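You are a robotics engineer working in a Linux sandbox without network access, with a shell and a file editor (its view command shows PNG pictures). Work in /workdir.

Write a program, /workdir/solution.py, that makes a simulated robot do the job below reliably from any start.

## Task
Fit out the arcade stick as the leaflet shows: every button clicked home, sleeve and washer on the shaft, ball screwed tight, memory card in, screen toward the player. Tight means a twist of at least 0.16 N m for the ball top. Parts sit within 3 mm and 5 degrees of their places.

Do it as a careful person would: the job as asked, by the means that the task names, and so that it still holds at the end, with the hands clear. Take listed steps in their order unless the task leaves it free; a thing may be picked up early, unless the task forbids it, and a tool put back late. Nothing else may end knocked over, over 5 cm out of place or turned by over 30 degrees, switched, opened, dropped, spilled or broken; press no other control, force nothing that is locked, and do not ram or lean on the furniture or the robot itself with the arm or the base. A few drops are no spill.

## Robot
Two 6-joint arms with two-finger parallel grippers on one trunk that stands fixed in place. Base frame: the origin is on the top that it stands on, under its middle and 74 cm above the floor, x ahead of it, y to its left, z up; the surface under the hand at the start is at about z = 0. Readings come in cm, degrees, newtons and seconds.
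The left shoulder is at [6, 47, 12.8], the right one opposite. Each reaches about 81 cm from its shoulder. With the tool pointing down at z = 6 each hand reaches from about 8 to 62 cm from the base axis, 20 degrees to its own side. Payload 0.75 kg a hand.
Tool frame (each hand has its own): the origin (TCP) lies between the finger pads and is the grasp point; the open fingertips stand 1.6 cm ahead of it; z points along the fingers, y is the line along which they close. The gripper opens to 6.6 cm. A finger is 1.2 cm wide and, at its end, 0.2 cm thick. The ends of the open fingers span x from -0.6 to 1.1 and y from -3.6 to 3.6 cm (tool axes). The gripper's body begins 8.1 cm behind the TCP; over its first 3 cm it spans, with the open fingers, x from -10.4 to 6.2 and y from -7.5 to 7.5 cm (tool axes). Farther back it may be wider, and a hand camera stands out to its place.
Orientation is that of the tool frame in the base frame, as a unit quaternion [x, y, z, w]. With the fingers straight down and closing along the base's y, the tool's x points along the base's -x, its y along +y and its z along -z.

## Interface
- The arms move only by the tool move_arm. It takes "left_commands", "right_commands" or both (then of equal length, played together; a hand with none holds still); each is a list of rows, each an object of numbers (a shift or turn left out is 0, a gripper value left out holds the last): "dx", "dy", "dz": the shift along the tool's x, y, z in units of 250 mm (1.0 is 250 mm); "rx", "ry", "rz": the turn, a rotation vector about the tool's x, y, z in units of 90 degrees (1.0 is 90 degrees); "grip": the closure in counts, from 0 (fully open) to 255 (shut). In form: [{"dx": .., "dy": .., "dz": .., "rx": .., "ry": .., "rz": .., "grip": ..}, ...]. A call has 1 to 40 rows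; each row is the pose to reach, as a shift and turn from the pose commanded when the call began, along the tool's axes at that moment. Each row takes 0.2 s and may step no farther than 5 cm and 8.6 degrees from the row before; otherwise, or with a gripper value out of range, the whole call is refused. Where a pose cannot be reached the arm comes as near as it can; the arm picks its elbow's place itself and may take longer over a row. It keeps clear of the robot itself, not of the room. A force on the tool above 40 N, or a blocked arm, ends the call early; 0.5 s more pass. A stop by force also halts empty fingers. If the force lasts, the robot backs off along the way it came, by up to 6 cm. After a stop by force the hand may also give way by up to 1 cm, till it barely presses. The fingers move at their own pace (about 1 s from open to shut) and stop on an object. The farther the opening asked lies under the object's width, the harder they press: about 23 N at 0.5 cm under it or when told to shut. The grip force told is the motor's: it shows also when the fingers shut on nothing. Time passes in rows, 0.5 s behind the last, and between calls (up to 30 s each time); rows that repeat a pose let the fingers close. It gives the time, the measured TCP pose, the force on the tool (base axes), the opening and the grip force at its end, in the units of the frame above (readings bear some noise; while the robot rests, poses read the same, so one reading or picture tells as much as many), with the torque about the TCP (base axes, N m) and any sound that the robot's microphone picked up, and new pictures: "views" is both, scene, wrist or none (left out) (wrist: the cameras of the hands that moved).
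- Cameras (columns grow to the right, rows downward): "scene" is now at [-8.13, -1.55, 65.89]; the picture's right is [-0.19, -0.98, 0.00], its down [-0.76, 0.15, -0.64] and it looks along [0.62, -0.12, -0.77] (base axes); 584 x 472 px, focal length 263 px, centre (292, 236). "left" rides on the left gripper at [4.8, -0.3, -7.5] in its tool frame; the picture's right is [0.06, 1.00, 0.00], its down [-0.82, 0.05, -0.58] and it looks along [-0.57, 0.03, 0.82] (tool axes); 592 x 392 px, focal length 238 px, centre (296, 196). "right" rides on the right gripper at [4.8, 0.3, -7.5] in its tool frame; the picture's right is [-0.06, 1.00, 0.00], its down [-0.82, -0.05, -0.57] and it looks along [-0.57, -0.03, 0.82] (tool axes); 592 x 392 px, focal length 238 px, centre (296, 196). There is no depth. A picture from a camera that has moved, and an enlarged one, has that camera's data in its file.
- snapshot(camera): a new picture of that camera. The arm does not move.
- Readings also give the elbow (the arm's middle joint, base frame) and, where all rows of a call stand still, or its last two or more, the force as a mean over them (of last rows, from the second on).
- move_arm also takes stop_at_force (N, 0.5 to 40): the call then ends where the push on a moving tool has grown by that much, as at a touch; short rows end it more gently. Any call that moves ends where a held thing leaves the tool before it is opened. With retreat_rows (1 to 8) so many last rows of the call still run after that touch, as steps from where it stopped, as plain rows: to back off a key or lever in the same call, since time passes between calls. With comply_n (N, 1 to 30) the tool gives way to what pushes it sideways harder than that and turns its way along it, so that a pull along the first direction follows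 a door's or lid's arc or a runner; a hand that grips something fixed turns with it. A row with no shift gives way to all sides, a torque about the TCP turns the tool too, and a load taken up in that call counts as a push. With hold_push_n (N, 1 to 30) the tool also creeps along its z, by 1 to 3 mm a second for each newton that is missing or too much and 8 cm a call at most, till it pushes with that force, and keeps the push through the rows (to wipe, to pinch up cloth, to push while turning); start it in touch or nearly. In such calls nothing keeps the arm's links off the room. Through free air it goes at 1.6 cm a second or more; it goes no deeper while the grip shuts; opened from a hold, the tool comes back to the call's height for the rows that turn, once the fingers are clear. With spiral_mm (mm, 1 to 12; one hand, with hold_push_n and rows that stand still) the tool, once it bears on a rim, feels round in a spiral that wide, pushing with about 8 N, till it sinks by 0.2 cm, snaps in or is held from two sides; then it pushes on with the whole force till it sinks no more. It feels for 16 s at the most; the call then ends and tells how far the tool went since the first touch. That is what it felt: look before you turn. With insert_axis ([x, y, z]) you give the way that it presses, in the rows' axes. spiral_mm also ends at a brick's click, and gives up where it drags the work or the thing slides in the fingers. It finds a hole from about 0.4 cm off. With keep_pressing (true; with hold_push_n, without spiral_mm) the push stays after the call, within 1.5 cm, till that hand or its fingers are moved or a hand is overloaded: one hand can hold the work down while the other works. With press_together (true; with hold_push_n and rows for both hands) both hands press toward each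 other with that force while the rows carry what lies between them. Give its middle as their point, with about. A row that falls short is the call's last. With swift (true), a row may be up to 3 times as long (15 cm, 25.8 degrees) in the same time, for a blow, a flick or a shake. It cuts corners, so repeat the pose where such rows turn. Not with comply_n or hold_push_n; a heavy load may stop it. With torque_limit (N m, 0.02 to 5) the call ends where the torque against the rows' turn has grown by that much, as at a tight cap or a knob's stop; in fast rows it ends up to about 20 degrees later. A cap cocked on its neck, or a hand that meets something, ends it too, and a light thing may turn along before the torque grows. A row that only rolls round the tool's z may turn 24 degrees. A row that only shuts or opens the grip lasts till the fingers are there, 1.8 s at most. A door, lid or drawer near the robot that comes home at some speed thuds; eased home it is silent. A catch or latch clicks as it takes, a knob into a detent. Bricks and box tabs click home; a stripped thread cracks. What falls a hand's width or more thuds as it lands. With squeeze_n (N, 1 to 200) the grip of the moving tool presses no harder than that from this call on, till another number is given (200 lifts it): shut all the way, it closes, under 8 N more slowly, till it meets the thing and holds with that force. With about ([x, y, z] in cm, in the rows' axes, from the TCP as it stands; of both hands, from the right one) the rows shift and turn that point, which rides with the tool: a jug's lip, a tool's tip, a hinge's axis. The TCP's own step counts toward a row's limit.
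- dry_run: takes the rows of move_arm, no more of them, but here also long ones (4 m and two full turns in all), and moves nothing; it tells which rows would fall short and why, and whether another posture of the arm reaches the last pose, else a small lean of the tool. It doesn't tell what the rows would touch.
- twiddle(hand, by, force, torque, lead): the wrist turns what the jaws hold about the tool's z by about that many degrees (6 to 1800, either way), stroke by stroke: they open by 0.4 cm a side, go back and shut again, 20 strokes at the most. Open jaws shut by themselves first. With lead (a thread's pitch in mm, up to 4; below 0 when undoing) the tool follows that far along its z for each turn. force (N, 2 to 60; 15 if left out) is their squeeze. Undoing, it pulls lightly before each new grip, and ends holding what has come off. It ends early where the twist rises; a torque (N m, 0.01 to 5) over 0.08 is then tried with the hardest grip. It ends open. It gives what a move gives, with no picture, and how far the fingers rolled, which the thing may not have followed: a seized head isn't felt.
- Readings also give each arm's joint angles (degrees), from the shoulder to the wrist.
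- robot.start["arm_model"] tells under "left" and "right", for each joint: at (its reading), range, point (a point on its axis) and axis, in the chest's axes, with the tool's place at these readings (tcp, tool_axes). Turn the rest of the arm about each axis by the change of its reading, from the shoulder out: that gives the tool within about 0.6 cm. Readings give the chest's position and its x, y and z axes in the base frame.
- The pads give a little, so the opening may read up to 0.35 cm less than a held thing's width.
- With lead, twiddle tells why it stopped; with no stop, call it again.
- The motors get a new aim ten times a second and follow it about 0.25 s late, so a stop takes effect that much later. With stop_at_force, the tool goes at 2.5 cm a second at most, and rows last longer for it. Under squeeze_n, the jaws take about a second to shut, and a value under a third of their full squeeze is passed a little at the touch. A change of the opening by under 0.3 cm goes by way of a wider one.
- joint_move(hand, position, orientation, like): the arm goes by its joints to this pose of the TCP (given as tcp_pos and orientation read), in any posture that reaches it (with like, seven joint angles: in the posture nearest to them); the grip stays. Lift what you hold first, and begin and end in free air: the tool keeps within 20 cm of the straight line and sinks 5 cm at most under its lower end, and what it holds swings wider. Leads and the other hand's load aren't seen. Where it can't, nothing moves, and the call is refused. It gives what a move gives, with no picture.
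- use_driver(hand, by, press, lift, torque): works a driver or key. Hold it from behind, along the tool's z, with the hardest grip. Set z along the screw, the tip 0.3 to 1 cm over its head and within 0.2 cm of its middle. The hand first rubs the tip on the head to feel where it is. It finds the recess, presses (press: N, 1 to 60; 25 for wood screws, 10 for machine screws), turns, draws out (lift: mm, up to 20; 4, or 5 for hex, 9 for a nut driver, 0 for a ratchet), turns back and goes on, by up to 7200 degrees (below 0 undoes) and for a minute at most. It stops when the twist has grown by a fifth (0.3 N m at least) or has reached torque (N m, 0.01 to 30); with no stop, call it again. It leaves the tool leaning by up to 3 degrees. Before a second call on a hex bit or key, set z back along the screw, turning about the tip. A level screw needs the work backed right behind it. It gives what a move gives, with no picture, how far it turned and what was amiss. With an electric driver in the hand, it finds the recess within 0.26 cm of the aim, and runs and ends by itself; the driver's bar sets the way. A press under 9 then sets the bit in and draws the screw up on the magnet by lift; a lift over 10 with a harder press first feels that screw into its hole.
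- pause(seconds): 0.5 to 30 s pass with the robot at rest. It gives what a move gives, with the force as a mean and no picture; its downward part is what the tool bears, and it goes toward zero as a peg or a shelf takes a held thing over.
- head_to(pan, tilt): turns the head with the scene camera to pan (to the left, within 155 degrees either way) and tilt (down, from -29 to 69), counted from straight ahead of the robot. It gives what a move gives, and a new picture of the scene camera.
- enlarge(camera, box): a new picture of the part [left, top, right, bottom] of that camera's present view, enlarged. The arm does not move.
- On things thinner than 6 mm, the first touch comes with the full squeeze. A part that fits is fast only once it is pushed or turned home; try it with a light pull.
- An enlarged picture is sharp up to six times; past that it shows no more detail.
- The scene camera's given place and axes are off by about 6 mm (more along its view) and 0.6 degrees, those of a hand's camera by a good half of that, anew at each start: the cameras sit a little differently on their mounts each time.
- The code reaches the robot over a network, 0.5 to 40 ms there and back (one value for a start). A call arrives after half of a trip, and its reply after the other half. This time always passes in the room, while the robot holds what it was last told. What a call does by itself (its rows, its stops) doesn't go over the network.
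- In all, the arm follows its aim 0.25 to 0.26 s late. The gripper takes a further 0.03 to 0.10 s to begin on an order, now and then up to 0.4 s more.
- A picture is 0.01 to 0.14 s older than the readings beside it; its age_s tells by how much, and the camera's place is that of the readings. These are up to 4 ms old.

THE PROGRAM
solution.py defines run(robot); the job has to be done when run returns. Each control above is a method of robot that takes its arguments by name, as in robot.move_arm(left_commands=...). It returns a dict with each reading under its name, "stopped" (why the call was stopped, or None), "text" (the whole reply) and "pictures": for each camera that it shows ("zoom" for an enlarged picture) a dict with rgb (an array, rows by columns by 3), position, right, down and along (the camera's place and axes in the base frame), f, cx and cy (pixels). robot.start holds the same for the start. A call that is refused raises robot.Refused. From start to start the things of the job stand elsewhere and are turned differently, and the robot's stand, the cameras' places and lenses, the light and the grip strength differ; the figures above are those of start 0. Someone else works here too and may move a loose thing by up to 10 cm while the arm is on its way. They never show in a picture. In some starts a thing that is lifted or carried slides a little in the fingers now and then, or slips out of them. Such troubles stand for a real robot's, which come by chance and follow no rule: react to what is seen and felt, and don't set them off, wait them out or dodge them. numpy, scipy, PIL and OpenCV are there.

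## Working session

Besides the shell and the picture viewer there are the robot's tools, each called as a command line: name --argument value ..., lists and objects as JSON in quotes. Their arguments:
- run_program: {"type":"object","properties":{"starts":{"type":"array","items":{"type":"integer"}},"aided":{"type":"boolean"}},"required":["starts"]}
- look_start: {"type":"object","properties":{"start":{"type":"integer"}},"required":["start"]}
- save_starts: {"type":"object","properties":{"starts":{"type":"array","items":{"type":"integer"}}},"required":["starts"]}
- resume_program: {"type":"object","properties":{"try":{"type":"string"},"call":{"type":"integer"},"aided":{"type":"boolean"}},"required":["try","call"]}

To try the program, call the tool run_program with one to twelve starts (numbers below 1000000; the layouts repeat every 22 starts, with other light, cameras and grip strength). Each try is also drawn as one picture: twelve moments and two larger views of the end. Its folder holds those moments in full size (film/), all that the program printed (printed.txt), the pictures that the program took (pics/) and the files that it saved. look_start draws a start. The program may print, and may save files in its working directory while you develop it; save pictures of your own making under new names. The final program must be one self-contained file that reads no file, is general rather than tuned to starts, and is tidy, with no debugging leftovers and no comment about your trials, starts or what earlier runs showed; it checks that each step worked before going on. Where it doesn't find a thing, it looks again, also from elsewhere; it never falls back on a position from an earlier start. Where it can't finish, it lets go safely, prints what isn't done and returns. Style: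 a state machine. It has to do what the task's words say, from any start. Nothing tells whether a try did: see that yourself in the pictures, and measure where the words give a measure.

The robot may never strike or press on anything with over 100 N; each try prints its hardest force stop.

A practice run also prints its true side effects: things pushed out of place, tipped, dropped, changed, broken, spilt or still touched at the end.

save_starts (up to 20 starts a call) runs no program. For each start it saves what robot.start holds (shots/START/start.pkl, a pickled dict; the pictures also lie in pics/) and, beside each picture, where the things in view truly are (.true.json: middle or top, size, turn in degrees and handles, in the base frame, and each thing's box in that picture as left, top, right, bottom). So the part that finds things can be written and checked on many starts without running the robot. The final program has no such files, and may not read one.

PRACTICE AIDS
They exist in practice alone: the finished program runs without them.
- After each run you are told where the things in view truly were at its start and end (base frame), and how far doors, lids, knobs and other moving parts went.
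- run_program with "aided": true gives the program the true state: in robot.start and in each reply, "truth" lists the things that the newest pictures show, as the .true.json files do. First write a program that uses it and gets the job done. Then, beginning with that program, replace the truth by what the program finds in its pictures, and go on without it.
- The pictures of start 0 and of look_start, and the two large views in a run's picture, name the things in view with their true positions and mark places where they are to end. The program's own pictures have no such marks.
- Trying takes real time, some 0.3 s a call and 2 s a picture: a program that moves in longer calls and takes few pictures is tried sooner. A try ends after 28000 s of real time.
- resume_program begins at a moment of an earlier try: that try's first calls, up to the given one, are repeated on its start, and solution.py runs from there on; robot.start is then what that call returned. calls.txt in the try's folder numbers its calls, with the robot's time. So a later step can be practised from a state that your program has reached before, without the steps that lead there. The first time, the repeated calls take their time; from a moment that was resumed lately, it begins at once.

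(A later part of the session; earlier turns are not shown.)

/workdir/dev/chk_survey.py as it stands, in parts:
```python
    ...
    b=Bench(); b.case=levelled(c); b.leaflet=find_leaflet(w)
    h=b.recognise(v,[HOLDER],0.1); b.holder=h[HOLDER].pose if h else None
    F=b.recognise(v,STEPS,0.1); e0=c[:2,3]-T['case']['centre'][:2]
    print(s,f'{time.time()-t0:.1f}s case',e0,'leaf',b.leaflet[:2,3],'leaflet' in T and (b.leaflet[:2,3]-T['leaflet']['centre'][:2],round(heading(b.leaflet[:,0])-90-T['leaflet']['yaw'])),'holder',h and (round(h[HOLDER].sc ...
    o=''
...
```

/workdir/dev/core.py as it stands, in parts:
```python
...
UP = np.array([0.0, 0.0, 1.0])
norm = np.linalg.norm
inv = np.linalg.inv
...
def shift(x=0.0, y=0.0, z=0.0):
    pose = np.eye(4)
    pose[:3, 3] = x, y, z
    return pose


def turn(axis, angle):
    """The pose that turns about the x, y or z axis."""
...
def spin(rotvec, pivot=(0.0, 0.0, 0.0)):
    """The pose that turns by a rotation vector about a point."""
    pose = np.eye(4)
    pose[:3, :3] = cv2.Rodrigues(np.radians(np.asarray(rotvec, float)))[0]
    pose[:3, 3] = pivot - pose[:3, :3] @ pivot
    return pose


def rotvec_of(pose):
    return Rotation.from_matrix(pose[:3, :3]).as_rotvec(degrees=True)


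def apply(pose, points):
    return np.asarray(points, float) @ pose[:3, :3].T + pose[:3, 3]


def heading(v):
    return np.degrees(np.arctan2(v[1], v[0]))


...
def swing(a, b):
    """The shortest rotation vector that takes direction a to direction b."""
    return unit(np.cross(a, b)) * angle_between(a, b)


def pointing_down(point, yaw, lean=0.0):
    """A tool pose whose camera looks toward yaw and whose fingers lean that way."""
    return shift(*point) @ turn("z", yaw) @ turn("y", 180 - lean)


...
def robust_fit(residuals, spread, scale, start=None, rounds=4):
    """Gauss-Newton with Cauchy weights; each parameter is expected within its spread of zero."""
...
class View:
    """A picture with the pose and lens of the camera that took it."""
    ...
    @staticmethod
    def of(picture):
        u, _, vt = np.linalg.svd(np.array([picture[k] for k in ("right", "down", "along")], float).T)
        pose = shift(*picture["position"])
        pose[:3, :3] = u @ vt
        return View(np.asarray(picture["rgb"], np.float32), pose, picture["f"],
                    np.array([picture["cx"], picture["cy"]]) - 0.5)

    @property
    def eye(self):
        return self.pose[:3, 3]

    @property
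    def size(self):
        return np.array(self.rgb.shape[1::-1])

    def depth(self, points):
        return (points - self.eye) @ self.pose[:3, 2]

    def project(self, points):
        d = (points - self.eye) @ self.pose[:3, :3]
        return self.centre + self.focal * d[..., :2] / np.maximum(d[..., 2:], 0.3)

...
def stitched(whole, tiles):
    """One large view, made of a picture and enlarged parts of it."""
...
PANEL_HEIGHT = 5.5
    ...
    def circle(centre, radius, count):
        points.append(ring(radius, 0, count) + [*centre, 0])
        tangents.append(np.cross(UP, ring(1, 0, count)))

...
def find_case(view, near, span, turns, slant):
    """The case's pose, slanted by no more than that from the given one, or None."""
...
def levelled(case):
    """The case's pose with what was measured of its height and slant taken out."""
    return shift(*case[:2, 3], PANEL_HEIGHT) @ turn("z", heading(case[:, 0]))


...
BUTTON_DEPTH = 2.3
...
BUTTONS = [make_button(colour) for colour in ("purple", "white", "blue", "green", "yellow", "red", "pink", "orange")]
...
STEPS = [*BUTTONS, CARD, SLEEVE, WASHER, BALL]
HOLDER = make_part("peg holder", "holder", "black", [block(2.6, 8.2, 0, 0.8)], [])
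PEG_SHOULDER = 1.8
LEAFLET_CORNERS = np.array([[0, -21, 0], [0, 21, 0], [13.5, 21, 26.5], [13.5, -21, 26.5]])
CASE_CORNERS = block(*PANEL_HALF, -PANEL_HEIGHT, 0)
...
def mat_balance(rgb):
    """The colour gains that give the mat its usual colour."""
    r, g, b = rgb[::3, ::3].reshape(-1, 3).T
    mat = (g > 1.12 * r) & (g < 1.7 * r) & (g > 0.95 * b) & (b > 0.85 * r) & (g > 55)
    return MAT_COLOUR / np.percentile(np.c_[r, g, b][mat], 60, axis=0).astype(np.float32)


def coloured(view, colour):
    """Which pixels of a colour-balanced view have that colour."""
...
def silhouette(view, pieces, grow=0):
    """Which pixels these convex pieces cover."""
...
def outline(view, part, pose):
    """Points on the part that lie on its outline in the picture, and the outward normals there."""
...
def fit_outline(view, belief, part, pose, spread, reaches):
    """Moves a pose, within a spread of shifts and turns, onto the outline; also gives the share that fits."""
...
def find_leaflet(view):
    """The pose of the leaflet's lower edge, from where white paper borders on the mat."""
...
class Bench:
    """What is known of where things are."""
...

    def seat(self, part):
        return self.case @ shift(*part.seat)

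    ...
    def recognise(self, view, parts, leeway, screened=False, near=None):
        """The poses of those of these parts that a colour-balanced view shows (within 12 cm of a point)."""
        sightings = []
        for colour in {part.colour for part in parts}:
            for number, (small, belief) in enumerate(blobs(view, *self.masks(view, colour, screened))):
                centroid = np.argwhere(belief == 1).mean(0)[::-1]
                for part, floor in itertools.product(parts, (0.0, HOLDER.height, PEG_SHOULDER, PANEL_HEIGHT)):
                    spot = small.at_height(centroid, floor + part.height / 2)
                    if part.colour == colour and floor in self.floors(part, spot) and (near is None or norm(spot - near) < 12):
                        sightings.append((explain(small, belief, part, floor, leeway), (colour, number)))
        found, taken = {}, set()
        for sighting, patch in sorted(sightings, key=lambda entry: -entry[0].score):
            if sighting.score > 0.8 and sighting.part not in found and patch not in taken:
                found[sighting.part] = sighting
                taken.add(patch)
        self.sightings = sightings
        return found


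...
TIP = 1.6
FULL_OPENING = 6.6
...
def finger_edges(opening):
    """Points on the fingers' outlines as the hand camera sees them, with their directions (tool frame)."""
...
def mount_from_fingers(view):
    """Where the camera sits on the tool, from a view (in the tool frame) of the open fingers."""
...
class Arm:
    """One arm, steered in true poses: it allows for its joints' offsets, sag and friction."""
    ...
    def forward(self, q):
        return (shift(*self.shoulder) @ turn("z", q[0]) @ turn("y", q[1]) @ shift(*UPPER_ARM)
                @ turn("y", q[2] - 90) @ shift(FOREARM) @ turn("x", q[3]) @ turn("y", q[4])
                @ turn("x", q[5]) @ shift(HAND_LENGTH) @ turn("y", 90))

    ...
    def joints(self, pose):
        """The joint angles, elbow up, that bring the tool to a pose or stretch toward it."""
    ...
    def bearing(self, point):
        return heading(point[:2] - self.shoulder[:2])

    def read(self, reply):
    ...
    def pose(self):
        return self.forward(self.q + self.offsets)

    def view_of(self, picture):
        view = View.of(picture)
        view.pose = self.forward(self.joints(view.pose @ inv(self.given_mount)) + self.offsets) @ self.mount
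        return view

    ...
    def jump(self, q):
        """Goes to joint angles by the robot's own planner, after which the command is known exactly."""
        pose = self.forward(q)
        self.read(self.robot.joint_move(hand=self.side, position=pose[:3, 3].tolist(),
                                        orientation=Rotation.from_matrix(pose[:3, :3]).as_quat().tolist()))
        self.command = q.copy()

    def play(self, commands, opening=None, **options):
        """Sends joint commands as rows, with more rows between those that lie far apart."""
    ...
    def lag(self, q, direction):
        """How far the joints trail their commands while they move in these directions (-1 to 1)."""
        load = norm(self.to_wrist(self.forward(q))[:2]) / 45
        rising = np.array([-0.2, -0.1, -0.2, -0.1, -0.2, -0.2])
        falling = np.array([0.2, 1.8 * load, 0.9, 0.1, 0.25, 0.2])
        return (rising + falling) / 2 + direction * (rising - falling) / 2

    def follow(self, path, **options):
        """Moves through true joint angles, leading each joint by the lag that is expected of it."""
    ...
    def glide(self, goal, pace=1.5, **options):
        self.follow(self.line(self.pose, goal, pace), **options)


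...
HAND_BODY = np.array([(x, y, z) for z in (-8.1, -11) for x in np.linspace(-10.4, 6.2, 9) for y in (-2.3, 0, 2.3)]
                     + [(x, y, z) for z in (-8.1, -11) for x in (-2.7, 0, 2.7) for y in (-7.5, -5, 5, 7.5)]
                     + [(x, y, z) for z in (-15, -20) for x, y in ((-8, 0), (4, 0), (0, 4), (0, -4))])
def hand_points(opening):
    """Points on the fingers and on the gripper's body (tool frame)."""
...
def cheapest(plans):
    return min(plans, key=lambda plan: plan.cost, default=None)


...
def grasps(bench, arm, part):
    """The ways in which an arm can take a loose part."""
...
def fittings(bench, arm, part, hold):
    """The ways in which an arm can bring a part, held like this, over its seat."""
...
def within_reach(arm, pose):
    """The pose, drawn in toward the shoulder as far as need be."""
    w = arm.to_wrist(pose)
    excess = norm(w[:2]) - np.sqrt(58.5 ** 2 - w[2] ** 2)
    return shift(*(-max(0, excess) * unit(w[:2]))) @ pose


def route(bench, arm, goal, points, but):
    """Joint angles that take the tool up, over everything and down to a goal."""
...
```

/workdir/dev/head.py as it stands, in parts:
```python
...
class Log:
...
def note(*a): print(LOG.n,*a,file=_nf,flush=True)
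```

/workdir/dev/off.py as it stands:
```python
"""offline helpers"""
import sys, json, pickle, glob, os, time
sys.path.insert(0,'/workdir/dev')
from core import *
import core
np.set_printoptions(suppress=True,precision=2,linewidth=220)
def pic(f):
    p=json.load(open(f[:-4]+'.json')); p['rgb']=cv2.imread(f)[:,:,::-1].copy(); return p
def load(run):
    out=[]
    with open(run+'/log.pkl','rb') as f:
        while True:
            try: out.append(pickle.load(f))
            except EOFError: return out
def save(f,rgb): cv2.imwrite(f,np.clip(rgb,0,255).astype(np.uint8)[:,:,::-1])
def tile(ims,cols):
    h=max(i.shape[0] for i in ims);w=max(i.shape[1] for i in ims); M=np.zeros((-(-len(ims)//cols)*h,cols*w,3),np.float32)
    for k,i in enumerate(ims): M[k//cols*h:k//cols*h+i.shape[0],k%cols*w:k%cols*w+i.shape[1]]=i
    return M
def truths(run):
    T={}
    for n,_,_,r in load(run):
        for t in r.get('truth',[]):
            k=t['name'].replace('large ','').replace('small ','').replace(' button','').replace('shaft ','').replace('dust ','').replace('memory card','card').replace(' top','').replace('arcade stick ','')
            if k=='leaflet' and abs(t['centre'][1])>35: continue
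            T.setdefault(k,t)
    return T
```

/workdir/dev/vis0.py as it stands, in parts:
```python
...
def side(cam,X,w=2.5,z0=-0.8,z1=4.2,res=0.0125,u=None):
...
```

View /tmp/m1.png

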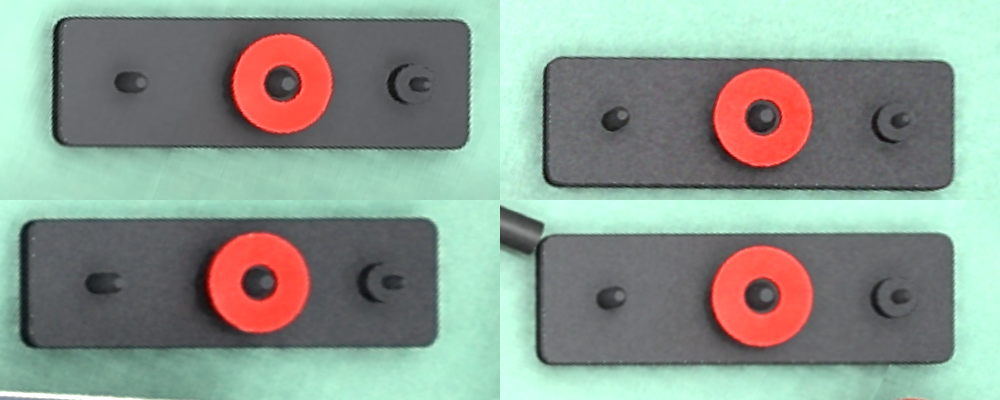

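```bash
cd /workdir && python3 - <<'E'
s=open('src/30_parts.py').read()
s=s.replace("PEG_SHOULDER = 1.8\n","PEGS, PEG_SHOULDER, PEG_TOP = (-5.6, 0, 5.6), 1.8, 2.4\n")
open('src/30_parts.py','w').write(s)
s=open('src/40_arm.py').read()
s=s.replace("rising = np.array([-0.2, -0.1, -0.2, -0.1, -0.2, -0.2])","rising = np.array([-0.2, 0.05, -0.1, -0.1, -0.2, -0.2])")
s=s.rstrip('\n')+'''

    def settle(self, goal, point, tolerance):
        """Brings a point of the tool sideways to where it is in the goal pose, by the wrist, which sticks least."""
        wrist, pushed = np.eye(6)[3:5], np.sign(self.command - self.q)[3:5]
        for _ in range(6):
            here = apply(self.pose, point)[:2]
            error = apply(goal, point)[:2] - here
            if norm(error) < tolerance:
                return
            slope = np.array([apply(self.forward(self.q + self.offsets + d), point)[:2] - here for d in wrist])
            change = np.clip(np.linalg.solve(slope.T, error), -1, 1)
            change *= np.abs(change) * norm(slope, axis=1) > tolerance / 2
            slack = np.where(np.sign(change) == pushed, 0.02, [0.12, 0.25])
            pushed = np.where(change, np.sign(change), pushed)
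            self.play([self.command + (change + np.sign(change) * slack) @ wrist])

    def grip(self, opening, **options):
        self.play([self.command] * 2, opening, **options)


'''
open('src/40_arm.py','w').write(s)
E
cat > src/60_eyes.py <<'E'
# ---------------------------------------------------------------- looking

WORK_AREA = np.array([[0, 24, 0], [56, 24, 0], [60, -60, 0], [14, -60, 0], [-2, -38, 0]], float)


class Eyes:
    """Keeps what is known of the bench up to date from the cameras."""

    def __init__(self, robot, bench):
        self.robot, self.bench = robot, bench

    def enlarged(self, camera, view, low, high):
        box = np.r_[np.maximum(low, 0), np.minimum(high, view.size)].astype(int).tolist()
        return self.robot.enlarge(camera=camera, box=box)["pictures"]["zoom"]

    def scene(self, pan, tilt):
        """A plain and a sharp view of the bench, both set right by the case; None if that is not found."""
        whole = View.of(self.robot.head_to(pan=pan, tilt=tilt)["pictures"]["scene"])
        pixels = whole.project(WORK_AREA).clip(0, whole.size)
        middle, size = (pixels.min(0) + pixels.max(0)) / 2, whole.size * max(np.ptp(pixels, axis=0) / whole.size) / 2
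        corners = [middle + size * step for step in itertools.product((-1, 0), repeat=2)]
        sharp = stitched(whole, [View.of(self.enlarged("scene", whole, c - 1, c + size + 2)) for c in corners])
        case = find_case(sharp, shift(*WORK_AREA.mean(0)[:2], PANEL_HEIGHT), 22, range(0, 360, 3), 4)
        if case is None:
            return None
        fix = spin(0.6 * swing(case[:3, 2], UP), whole.eye)
        ray = (fix @ case)[:3, 3] - whole.eye
        fix = shift(*(ray * ((PANEL_HEIGHT - whole.eye[2]) / ray[2] - 1))) @ fix
        self.bench.case, gains = levelled(fix @ case), mat_balance(sharp.rgb)
        return [View(view.rgb * gains, fix @ view.pose, view.focal, view.centre) for view in (whole, sharp)]

    def survey(self, pan, tilt):
        """Finds the case, the leaflet, the holder and the loose parts with the scene camera."""
        bench, views = self.bench, self.scene(pan, tilt)
        if views is None:
            return False
        bench.leaflet = find_leaflet(views[0])
        bench.holder = bench.recognise(views[1], [HOLDER], 0.1).get(HOLDER)
        bench.loose = bench.recognise(views[1], bench.unfitted, 0.1)
        return True

    def calibrate(self, arm, shots):
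        """Finds an arm's camera mount and joint offsets from (joint readings, picture) pairs over the case."""
        fingers = View.of(shots[0][1])
        fingers.pose, fingers.rgb = arm.given_mount, np.max([shot[1]["rgb"] for shot in shots], 0).astype(np.float32)
        mount = arm.mount = mount_from_fingers(fingers)
        arm.balance = mat_balance(np.vstack([shot[1]["rgb"] for shot in shots]).astype(np.float32))
        sightings = []
        for q, picture in shots:
            view = arm.view_of(picture)
            case = find_case(view, self.bench.case, 11, range(-12, 13, 3), 12)
            if case is not None:
                sightings.append((q, inv(view.pose) @ case))

        def residuals(x):
            case = levelled(self.bench.case) @ shift(*x[9:11]) @ turn("z", x[11])
            errors = [inv(case) @ arm.forward(q + x[:6]) @ spin(x[6:9], UP) @ mount @ seen for q, seen in sightings]
            return np.concatenate([np.r_[error[:3, 3], 0.25 * rotvec_of(error)] for error in errors])

        if len(sightings) < 2:
            return False
        x = None
        for scale in (1.0, 0.3, 0.1):
            x = robust_fit(residuals, [0.6, 0.8, 0.8, 2, 2, 2, 0.3, 0.3, 0.3, 0.5, 0.5, 0.7], scale, x)
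        arm.offsets, arm.mount, arm.calibrated = x[:6], spin(x[6:9], UP) @ mount, True
        note('calib', arm.side, x, 'mount', mount[:3, 3], 'res', residuals(x).reshape(-1, 6))  #dev
        return True

    def hand_view(self, arm):
        view = arm.view_of(self.robot.snapshot(camera=arm.side)["pictures"][arm.side])
        view.rgb *= arm.balance
        return view

    def close_up(self, arm, view, points):
        """An enlarged view of some points with a margin around them."""
        pixels = view.project(points)
        half = view.size * min(0.5, max(1 / 10, *(0.5 * np.ptp(pixels, axis=0) + 22) / view.size))
        middle = np.clip((pixels.min(0) + pixels.max(0)) / 2, half, view.size - half)
        zoom = arm.view_of(self.enlarged(arm.side, view, middle - half, middle + half))
        zoom.rgb *= arm.balance
        return zoom

    def update_case(self, view):
        case = find_case(view, self.bench.case, 11, range(-21, 22, 3), 7)
        if case is not None:
            self.bench.case = case
        return case is not None

    def update_parts(self, arm, view, near):
        """Recognises the loose parts around a point in a hand camera's view."""
        found = self.bench.recognise(view, self.bench.unfitted, 0.3, finger_mask(arm, view), near)
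        self.bench.loose.update(found)
        return found

    def held(self, arm, view, part, hold):
        """The pose of a part in the fingers (tool frame), and the share of its outline that agrees."""
        view = View(view.rgb, arm.mount, view.focal, view.centre)
        belief = np.where(finger_mask(arm, view), 0.5, coloured(view, part.colour)).astype(np.float32)
        wide = 0.06 * view.focal
        return fit_outline(view, belief, part, hold, [0.4, 0.05, 0.4, 1, 5, 1], (wide, wide / 2, wide / 4, 4, 3))


def finger_mask(arm, view):
    """Which pixels of a hand camera's view the fingers cover."""
    points = hand_points(arm.opening)[:-len(HAND_BODY)]
    fingers = [points[s * points[:, 1] > 0] for s in (-1, 1)]
    return silhouette(View(view.rgb, arm.mount, view.focal, view.centre), fingers, int(view.focal / 100))


E
python3 - <<'E'
s=open('/workdir/src/30_parts.py').read()
s=s.replace("found[sighting.part] = sighting\n","found[sighting.part] = sighting.pose\n").replace("        self.sightings = sightings\n","        self.sightings = sightings  #dev\n")
s=s.replace('''    def seat(self, part):''','''    @property
    def unfitted(self):
        return [part for part in STEPS if part not in self.fitted]

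    def seat(self, part):''')
open('/workdir/src/30_parts.py','w').write(s)
s=open('/workdir/dev/chk_survey.py').read()
s=s.replace("b.holder=h[HOLDER].pose if h else None","b.holder=h.get(HOLDER)").replace("(round(h[HOLDER].score,2),","(").replace("f=F[p];","f=[x for x,k in b.sightings if x.pose is F[p]][0];")
open('/workdir/dev/chk_survey.py','w').write(s)
E
cat > build.sh <<'E'
#!/bin/bash
# build.sh [test.py] : solution.py = src/*.py (+ a development tail); lines marked #dev are left out of the plain build
cd /workdir; cat src/*.py > dev/core.py
if [ -n "$1" ]; then cp dev/core.py solution.py; printf '\n\n' >> solution.py; cat dev/head.py "$@" >> solution.py; else grep -v '#dev' dev/core.py > solution.py; fi
python3 -m py_compile solution.py
E
echo "core.note=print" >> dev/off.py
cat > dev/x0.py <<'E'
def P(T): return np.r_[T[:3,3],swing(UP*np.sign(T[2,2]),T[:3,2])[:2]]
def travel(bench,A,goal,part=None,hold=None,opening=None):
    pts=hand_points(max(A.opening,opening or 0))
    if hold is not None: pts=np.vstack([pts,apply(hold,part.corners[::max(1,len(part.corners)//60)])])
    A.follow(route(bench,A,goal,pts,part if hold is not None else None),opening=opening)
def setup(robot,arms='r'):
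    L=Arm(robot,'left'); A=Arm(robot,'right'); bench=Bench(); eyes=Eyes(robot,bench)
    L.jump(L.joints(pointing_down((30,44,26),0))); A.jump(A.joints(pointing_down((30,-47,26),0)))
    eyes.survey(-20,58); note('survey',{p.name:T[:3,3] for p,T in bench.loose.items()})
    for arm in [a for a in (L,A) if a.side[0] in arms]:
        shots=[]
        for d in (-55,0,55):
            yaw=arm.bearing(bench.case[:3,3])+d
            travel(bench,arm,within_reach(arm,pointing_down(bench.case[:3,3]+[0,0,11],yaw)@shift(5)))
            shots.append((arm.q,robot.snapshot(camera=arm.side)['pictures'][arm.side]))
        eyes.calibrate(arm,shots)
        if arm is L: travel(bench,L,pointing_down((30,44,26),0))
    return L,A,bench,eyes
def take(robot,A,bench,eyes,part,filt=lambda p:True):
    t=time.process_time(); plan=cheapest(filter(filt,grasps(bench,A,part))); note('plan',part.name,round(plan.cost,2),P(plan.tool),plan.opening,round(time.process_time()-t,2))
    travel(bench,A,shift(z=6)@plan.tool,opening=FULL_OPENING)
    for z in (2.2,0):
        v=eyes.hand_view(A)
        if z==0: v=eyes.close_up(A,v,apply(bench.loose[part],part.corners))
        f=eyes.update_parts(A,v,plan.pose[:3,3]); note('see',P(bench.loose[part]),part in f,[round(s.score,2) for s,k in bench.sightings if s.part is part])
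        old=plan.tool; plan=min(grasps(bench,A,part),key=lambda p:p.cost+norm(rotvec_of(inv(old)@p.tool))/10)
        A.glide(shift(z=z)@plan.tool,opening=plan.opening)
    e=P(A.pose)-P(plan.tool); A.settle(plan.tool,[0,0,1],0.08); note('at grasp',e,P(A.pose)-P(plan.tool),A.opening)
    A.grip(0); hold=inv(A.pose)@plan.pose; note('gripped',A.opening,A.reply['right_grasp_force'],'hold',P(hold))
    A.glide(shift(z=4)@plan.tool)
    return hold
def inhand(A,eyes,part,hold,v=None):
    v=eyes.close_up(A,v or eyes.hand_view(A),apply(A.pose@hold,part.corners))
    hold,share=eyes.held(A,v,part,hold); note('held',P(hold),round(share,2))
    pickle.dump((A.mount,hold,A.opening,part.name),open(f'my/{LOG.n:04d}.pkl','wb'))
    return hold
E
cat > dev/t2.py <<'E'
def run(robot):
    robot=Log(robot); L,A,bench,eyes=setup(robot)
    for part in BUTTONS[:2]+BUTTONS[-1:]:
        hold=take(robot,A,bench,eyes,part)
        hold=inhand(A,eyes,part,hold)
        plan=cheapest(fittings(bench,A,part,hold)); note('fit',plan.cost,P(plan.tool)); del bench.loose[part]
        yaw=heading((inv(bench.case)@plan.pose)[:,0])
        goal=lambda z:bench.seat(part)@shift(z=BUTTON_DEPTH+z)@turn('z',yaw)@inv(hold)
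        travel(bench,A,goal(2.5),part,hold)
        for z in (1.2,0.4):
            v=eyes.hand_view(A); note('case',eyes.update_case(v),P(bench.seat(part)))
            hold=inhand(A,eyes,part,hold,v)
            A.glide(goal(z)); note('err',P(inv(bench.seat(part))@A.pose@hold))
        A.settle(goal(z),hold[:3,3],0.03); note('settled',P(inv(bench.seat(part))@A.pose@hold))
        v=eyes.hand_view(A)
        for z in (-0.1,-0.5,-0.9):
            A.glide(goal(z),0.3); note('ins',z,P(inv(bench.seat(part))@A.pose@hold),A.force,A.q-A.command)
        A.grip(plan.opening); note('open',A.opening,plan.opening)
        top=bench.seat(part)@shift(z=3)@turn('z',yaw)@inv(hold); top[:3,3]=apply(bench.seat(part),[0,0,3]); top=top@shift(z=-TIP)
        A.glide(shift(z=3)@top); v=eyes.hand_view(A); A.grip(0)
        for z in (1.5,1,0.6,0.3,0,-0.4,-0.8,-1.2,-1.6,-2,-2.5,-3):
            try: A.glide(shift(z=z)@top,0.4) if z>=0.6 else A.play([A.command+A.joints(shift(z=z)@top)-A.joints(shift(z=last)@top)]*2)
            except Blocked as e: note('blocked',e); A.command=A.q-A.lag(A.q,0); break
            last=z; note('press',z,A.pose[:3,3]-top[:3,3],A.force,A.sounds); A.sounds=[]
        A.glide(shift(z=4)@top); A.jump(A.command); A.grip(6.6); v=eyes.hand_view(A); bench.fitted.append(part)
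E
./build.sh dev/x0.py dev/t2.py
cat > /tmp/a.py <<'E'
from off import *
S=pickle.load(open('dev/surveys.pkl','rb'))
class R: start=pickle.load(open('shots/3/start.pkl','rb'))
v,c,T=S[3]; v.rgb=v.rgb*mat_balance(v.rgb); b=Bench(); b.case=levelled(c); b.leaflet=shift(48,-11.6); b.holder=b.recognise(v,[HOLDER],0.1)[HOLDER]; b.loose=b.recognise(v,STEPS,0.1)
A=Arm(R,'right')
for p in STEPS:
    t=time.time(); g=cheapest(grasps(b,A,p)); t1=time.time()
    if g is None: print(p.name,None); continue
    f=cheapest(fittings(b,A,p,g.hold)); t2=time.time(); r=route(b,A,g.tool,hand_points(6.6),None)
    print(p.name,round(g.cost,2),g.tool[:3,3],g.tool[:3,2],f and round(f.cost,2),len(r),np.diff([t,t1,t2,time.time()]))
E
./py /tmp/a.py
```

```text
purple button 0.0 [ 34.63 -41.79   3.2 ] [ 0.  0. -1.] 0.0 17 [1.74 0.12 0.06]
white button 0.0 [ 43.53 -49.05   3.21] [ 0.  0. -1.] 0.0 19 [1.78 0.12 0.07]
blue button 0.13 [ 26.72 -36.25   3.21] [ 0.  0. -1.] 0.0 16 [1.76 0.12 0.05]
green button 0.0 [ 20.46 -43.27   3.23] [ 0.  0. -1.] 0.0 18 [1.62 0.12 0.1 ]
yellow button 0.01 [ 42.62 -23.65   3.19] [ 0.  0. -1.] 0.0 17 [1.79 0.12 0.02]
red button 0.43 [ 50.96 -39.24   3.21] [ 0. -0. -1.] 0.0 22 [1.52 0.09 0.14]
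pink button 0.0 [ 41.11 -34.05   3.22] [ 0.  0. -1.] 0.0 17 [1.59 0.12 0.04]
orange button 0.0 [ 11.29 -18.29   3.19] [ 0.  0. -1.] 0.0 18 [1.38 0.09 0.05]
memory card 4.26 [43.08 15.15  5.94] [ 0.36  0.65 -0.67] 5.12 25 [0.01 0.   0.07]
sleeve 0.56 [31.84  2.45  2.81] [ 0.  0. -1.] 0.19 22 [1.08 0.13 0.08]
washer 0.46 [15.23  6.25  3.04] [ 0.  0. -1.] 0.2 23 [1.28 0.13 0.1 ]
ball top 1.66 [42.12  3.4   2.  ] [ 0.17  0.3  -0.94] 2.19 24 [0.39 0.12 0.08]
```

run_program --starts '[3]' --aided true

```text
start 3: the program ran to its end; ended at 169 s after 144 calls; force stops 3, the hardest at 47 N; side effects: none; picture: runs/008_start3/film.png
truly, at the start (base frame, cm): arcade stick case middle [27.4, -16.9, 4.5], turned -93.0 degrees; shaft sleeve middle [31.9, 3.3, 1.3], turned -131.0 degrees; dust washer middle [15.2, 7.1, 1.9], turned -93.0 degrees; memory card middle [43.2, 16.2, 3.3], turned -34.0 degrees; large red button middle [50.7, -38.3, 1.5], turned 165.0 degrees; large yellow button middle [42.5, -22.8, 1.5], turned 5.0 degrees; large green button middle [20.3, -42.3, 1.5], turned 80.0 degrees; large blue button middle [26.5, -35.3, 1.5], turned 112.0 degrees; large white button middle [43.2, -47.9, 1.5], turned 18.0 degrees; large purple button middle [34.4, -40.8, 1.5], turned 163.0 degrees; small orange button middle [11.2, -17.5, 1.5], turned 4.0 degrees; small pink button middle [40.9, -33.1, 1.5], turned -64.0 degrees; ball top middle [42.2, 4.4, 1.6], turned 15.0 degrees; peg holder middle [15.2, 7.1, 1.2], turned -93.0 degrees; leaflet middle [57.5, -11.2, 13.3], turned -87.0 degrees; red scrap tray middle [36.3, 34.0, 1.3], turned -90.0 degrees
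truly, at the end (base frame, cm): arcade stick case middle [27.4, -16.9, 4.5], turned -93.0 degrees; shaft sleeve middle [31.9, 3.3, 1.3], turned -131.0 degrees; dust washer middle [15.2, 7.1, 1.9], turned -93.0 degrees; memory card middle [43.2, 16.2, 3.3], turned -34.0 degrees; large red button middle [50.7, -38.3, 1.5], turned 165.0 degrees; large yellow button middle [42.5, -22.8, 1.5], turned 5.0 degrees; large green button middle [20.3, -42.3, 1.5], turned 80.0 degrees; large blue button middle [26.5, -35.3, 1.5], turned 112.0 degrees; large white button middle [27.8, -22.2, 4.6], turned 52.0 degrees; large purple button middle [27.6, -26.0, 4.6], turned -167.0 degrees; small orange button middle [33.2, -24.0, 4.6], turned -32.0 degrees; small pink button middle [40.9, -33.1, 1.5], turned -64.0 degrees; ball top middle [42.2, 4.4, 1.6], turned 15.0 degrees; new fan middle [23.3, 35.5, 2.8], turned -90.0 degrees; leaflet middle [57.5, -11.2, 13.3], turned -87.0 degrees; fan holder middle [23.3, 35.5, 0.9], turned -90.0 degrees
```

```bash
cd /workdir && cat runs/008_start3/notes.txt
```

```text
7 survey {'yellow button': array([ 42.73, -23.23,  -0.03]), 'red button': array([ 51.04, -38.83,  -0.02]), 'green button': array([ 20.43, -42.81,   0.  ]), 'orange button': array([ 11.29, -17.84,  -0.01]), 'blue button': array([ 26.72, -35.8 ,  -0.  ]), 'washer': array([15.32,  6.78,  1.83]), 'white button': array([ 43.51, -48.57,  -0.01]), 'pink button': array([ 41.18, -33.62,  -0.  ]), 'purple button': array([ 34.62, -41.34,  -0.01]), 'ball top': array([42.44,  4.1 , -0.06]), 'sleeve': array([32.  ,  2.95, -0.  ]), 'memory card': array([43.53, 15.91, -0.1 ])}
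13 calib right [-0.05 -0.4  -0.31  0.89  0.86 -2.32  0.03  0.23 -0.05 -0.47 -0.04 -0.29] mount [ 4.39  0.02 -6.7 ] res [[ 0.27  0.12  0.01  0.04  0.   -0.02]
 [-0.02 -0.02 -0.03  0.02  0.02 -0.  ]
 [-0.05 -0.34 -0.   -0.01 -0.03 -0.  ]]
13 plan purple button 0.0 [ 34.62 -41.34   3.21   0.    -0.  ] 4.899079188172966 1.48
15 see [ 34.56 -40.63   0.11   0.01  -0.03] True [np.float64(1.28)]
18 see [ 34.7  -40.66  -0.12   0.01  -0.02] True [np.float64(0.99), 0.0]
20 at grasp [ 0.01 -0.12  0.01  0.22 -0.22] [-0.04 -0.02 -0.02  0.2  -0.11] 4.9
21 gripped 3.01 20.7 hold [-0.   -0.11  3.19  0.51  0.18]
24 held [-0.6  -0.11  4.18  1.41 -7.29] 0.07
24 fit 0.5196109178404266 [ 27.6  -26.39   7.95  -4.39   5.98]
26 case True [ 27.71 -25.86   3.12  -0.11  -0.1 ]
27 held [ 0.02 -0.03  3.13  0.65 -1.58] 0.21
28 err [-0.05  0.07  3.29 -0.24 -0.39]
29 case True [ 27.74 -25.85   3.14  -0.08  -0.14]
30 held [ 0.1  -0.02  2.86  0.31 -0.92] 0.48
31 err [0.07 0.05 2.57 0.04 0.13]
37 settled [ 0.   -0.    2.58  0.35  0.02]
39 ins -0.1 [-0.    0.05  2.2   0.14 -0.09] [-0.9  0.9  2.2] [ 0.24  0.09 -0.12 -0.28  0.23  0.48]
40 ins -0.5 [-0.04 -0.04  1.83 -0.06  0.07] [-1.1  1.9  2.7] [ 0.26  0.01 -0.12 -0.    0.3   0.41]
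41 ins -0.9 [-0.01 -0.03  1.49 -0.05  0.06] [-0.4  1.2  2.6] [ 0.24 -0.08 -0.14  0.15  0.41  0.39]
42 open 4.03 4.001504782077622
46 press 1.5 [0.09 0.05 1.56] [1.  0.3 2.2] []
47 press 1 [0.04 0.04 1.1 ] [1.  0.8 2.1] []
48 press 0.6 [0.03 0.05 0.62] [-0.8  1.   1.8] []
49 press 0.3 [0.05 0.08 0.39] [ 0.3 -0.4  4.8] []
50 press 0 [0.03 0.09 0.29] [-2.3 -0.4  9.1] ['heard: snap']
51 press -0.4 [0.02 0.09 0.27] [-4.  -3.6 24.8] []
52 press -0.8 [0.02 0.08 0.25] [-7.  -7.4 37.9] []
53 blocked stopped in row 2 (right hand): the force on the tool passed its limit at 47 N (the readings are from after the stop); the commanded pose is now the measured one
57 plan white button 0.0 [ 43.51 -48.57   3.21   0.    -0.  ] 4.89993478070981 2.4
59 see [ 43.4  -47.74   0.26   0.    -0.04] True [0.0, np.float64(0.14), 0.0, 0.0, 0.0, 0.0, np.float64(1.29), 0.0, 0.0, 0.0, 0.0]
62 see [ 43.57 -47.74   0.02  -0.    -0.  ] True [np.float64(1.04)]
63 at grasp [-0.04  0.06 -0.02  0.04  0.15] [-0.04  0.06 -0.02  0.04  0.15] 4.9
64 gripped 3.04 20.9 hold [-0.03 -0.07  3.14 -0.2  -0.05]
67 held [ 0.09  0.02  2.86 -0.63 -1.45] 0.45
67 fit 0.12736510439887114 [ 28.07 -21.93   7.89  -1.53   0.48]
69 case True [ 27.94 -22.06   3.17  -0.12  -0.21]
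70 held [ 0.1   0.01  2.83 -0.41 -1.25] 0.51
71 err [-0.06 -0.06  3.35  0.01 -0.06]
72 case True [ 27.94 -22.08   3.16  -0.11  -0.21]
73 held [ 0.1   0.01  2.83 -0.42 -1.32] 0.48
74 err [-0.06 -0.03  2.64  0.06 -0.01]
80 settled [ 0.03  0.01  2.44 -0.24  0.11]
82 ins -0.1 [-0.07 -0.04  2.15 -0.3  -0.04] [0.  0.  1.6] [-0.21  0.31 -0.31  0.34  0.42 -0.31]
83 ins -0.5 [-0.09 -0.07  1.79 -0.19 -0.  ] [0.9 1.2 1.1] [-0.13  0.26 -0.25  0.27  0.39 -0.16]
84 ins -0.9 [-0.09 -0.06  1.36 -0.19 -0.  ] [1.  0.2 1.6] [ 0.1   0.23 -0.24  0.27  0.34  0.03]
85 open 4.06 4.000866437963483
89 press 1.5 [0.08 0.08 1.52] [0.3 0.1 2.5] []
90 press 1 [0.06 0.09 1.03] [0.8 0.9 1.1] []
91 press 0.6 [0.   0.12 0.7 ] [1.6 0.2 1.1] []
92 press 0.3 [0.02 0.11 0.37] [-0.2  0.3  3.5] []
93 press 0 [0.02 0.11 0.23] [-0.8 -1.4 12.8] ['heard: snap']
94 press -0.4 [0.02 0.12 0.22] [-3.4 -4.7 21.9] []
95 press -0.8 [0.01 0.11 0.22] [-6.2 -5.2 31.2] []
96 blocked stopped in row 2 (right hand): the force on the tool passed its limit at 43 N (the readings are from after the stop); the commanded pose is now the measured one
100 plan orange button 0.0 [ 11.29 -17.84   3.21   0.    -0.  ] 4.2994244110710875 1.15
102 see [ 11.32 -17.27  -0.04   0.01   0.  ] True [np.float64(1.11)]
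105 see [ 11.28 -17.3    0.13   0.12   0.03] True [np.float64(1.17)]
106 at grasp [ 0.05  0.03  0.09  0.1  -0.07] [ 0.05  0.03  0.09  0.1  -0.07] 4.3
107 gripped 2.62 21.2 hold [ 0.02  0.08  3.29 -0.1   0.01]
110 held [-0.03 -0.    3.29 -0.16 -0.91] 0.57
110 fit 0.07267602591706802 [ 33.33 -23.88   7.87  -0.84   0.36]
112 case True [ 33.36 -23.8    3.2    0.15  -0.49]
113 held [-0.01 -0.01  3.26 -0.1  -1.19] 0.52
114 err [ 0.07  0.07  3.47  0.16 -0.04]
115 case True [ 33.33 -23.82   3.23   0.13  -0.4 ]
116 held [-0.01 -0.    3.26 -0.05 -1.04] 0.5
117 err [-0.02  0.08  2.71  0.31  0.13]
123 settled [ 0.01 -0.01  2.5   0.08 -0.21]
125 ins -0.1 [ 0.03  0.02  2.12 -0.17 -0.21] [-1.4  0.3  1.6] [ 0.09  0.29 -0.25 -0.13  0.43 -0.01]
126 ins -0.5 [-0.05  0.01  1.9  -0.15  0.05] [0.1 0.6 1.5] [-0.03  0.17 -0.37  0.04  0.56  0.29]
127 ins -0.9 [-0.05 -0.01  1.27 -0.15  0.05] [0.6 1.1 1.7] [-0.1   0.27 -0.12  0.23  0.12 -0.13]
128 open 3.39 3.400375375983204
132 press 1.5 [-0.    0.04  1.47] [0.2 1.1 1.7] []
133 press 1 [0.04 0.08 0.94] [0.7 0.9 1.2] []
134 press 0.6 [0.08 0.1  0.72] [1.5 0.2 3.4] []
135 press 0.3 [0.06 0.11 0.43] [0.8 1.1 1.6] []
136 press 0 [0.06 0.09 0.3 ] [ 1.6  0.1 10.7] []
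137 press -0.4 [0.07 0.08 0.19] [-2.5 -2.4 19.8] ['heard: snap']
138 press -0.8 [0.08 0.08 0.19] [-4.9 -2.9 24.4] []
139 press -1.2 [0.07 0.08 0.18] [-7.4 -7.1 34.4] []
140 blocked stopped in row 2 (right hand): the force on the tool passed its limit at 47 N (the readings are from after the stop); the commanded pose is now the measured one
```

```bash
cd /workdir && cat >> dev/off.py <<'E'
def draw(v,part,pose,im=None,col=(255,255,0)):
    im=v.rgb.copy() if im is None else im
    for q in v.project(outline(v,part,pose)[0]): cv2.circle(im,tuple(np.round(q).astype(int)),1,col,-1)
    return im
PARTS={p.name:p for p in STEPS}
def heldview(run,n):
    mount,hold,op,name=pickle.load(open(f'{run}/my/{n:04d}.pkl','rb')); v=View.of(pic(f'{run}/my/{n:04d}_zoom.png')); v.pose=mount
    return v,PARTS[name],hold,op
def heldim(run,n):
    v,part,hold,op=heldview(run,n); im=draw(v,part,hold)
    for q in v.project(finger_edges(op)[0][::3]): cv2.circle(im,tuple(np.round(q).astype(int)),1,(0,255,255),-1)
    return im
E
cat > /tmp/a.py <<'E'
from off import *
r='runs/008_start3'
save('/tmp/m1.png',tile([pic(r+'/my/0018_zoom.png')['rgb'],heldim(r,24),heldim(r,30),heldim(r,116),pic(r+'/my/0044_right.png')['rgb'],pic(r+'/my/0144_right.png')['rgb']],2))
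E
./py /tmp/a.py
```

```text
(no output)
```

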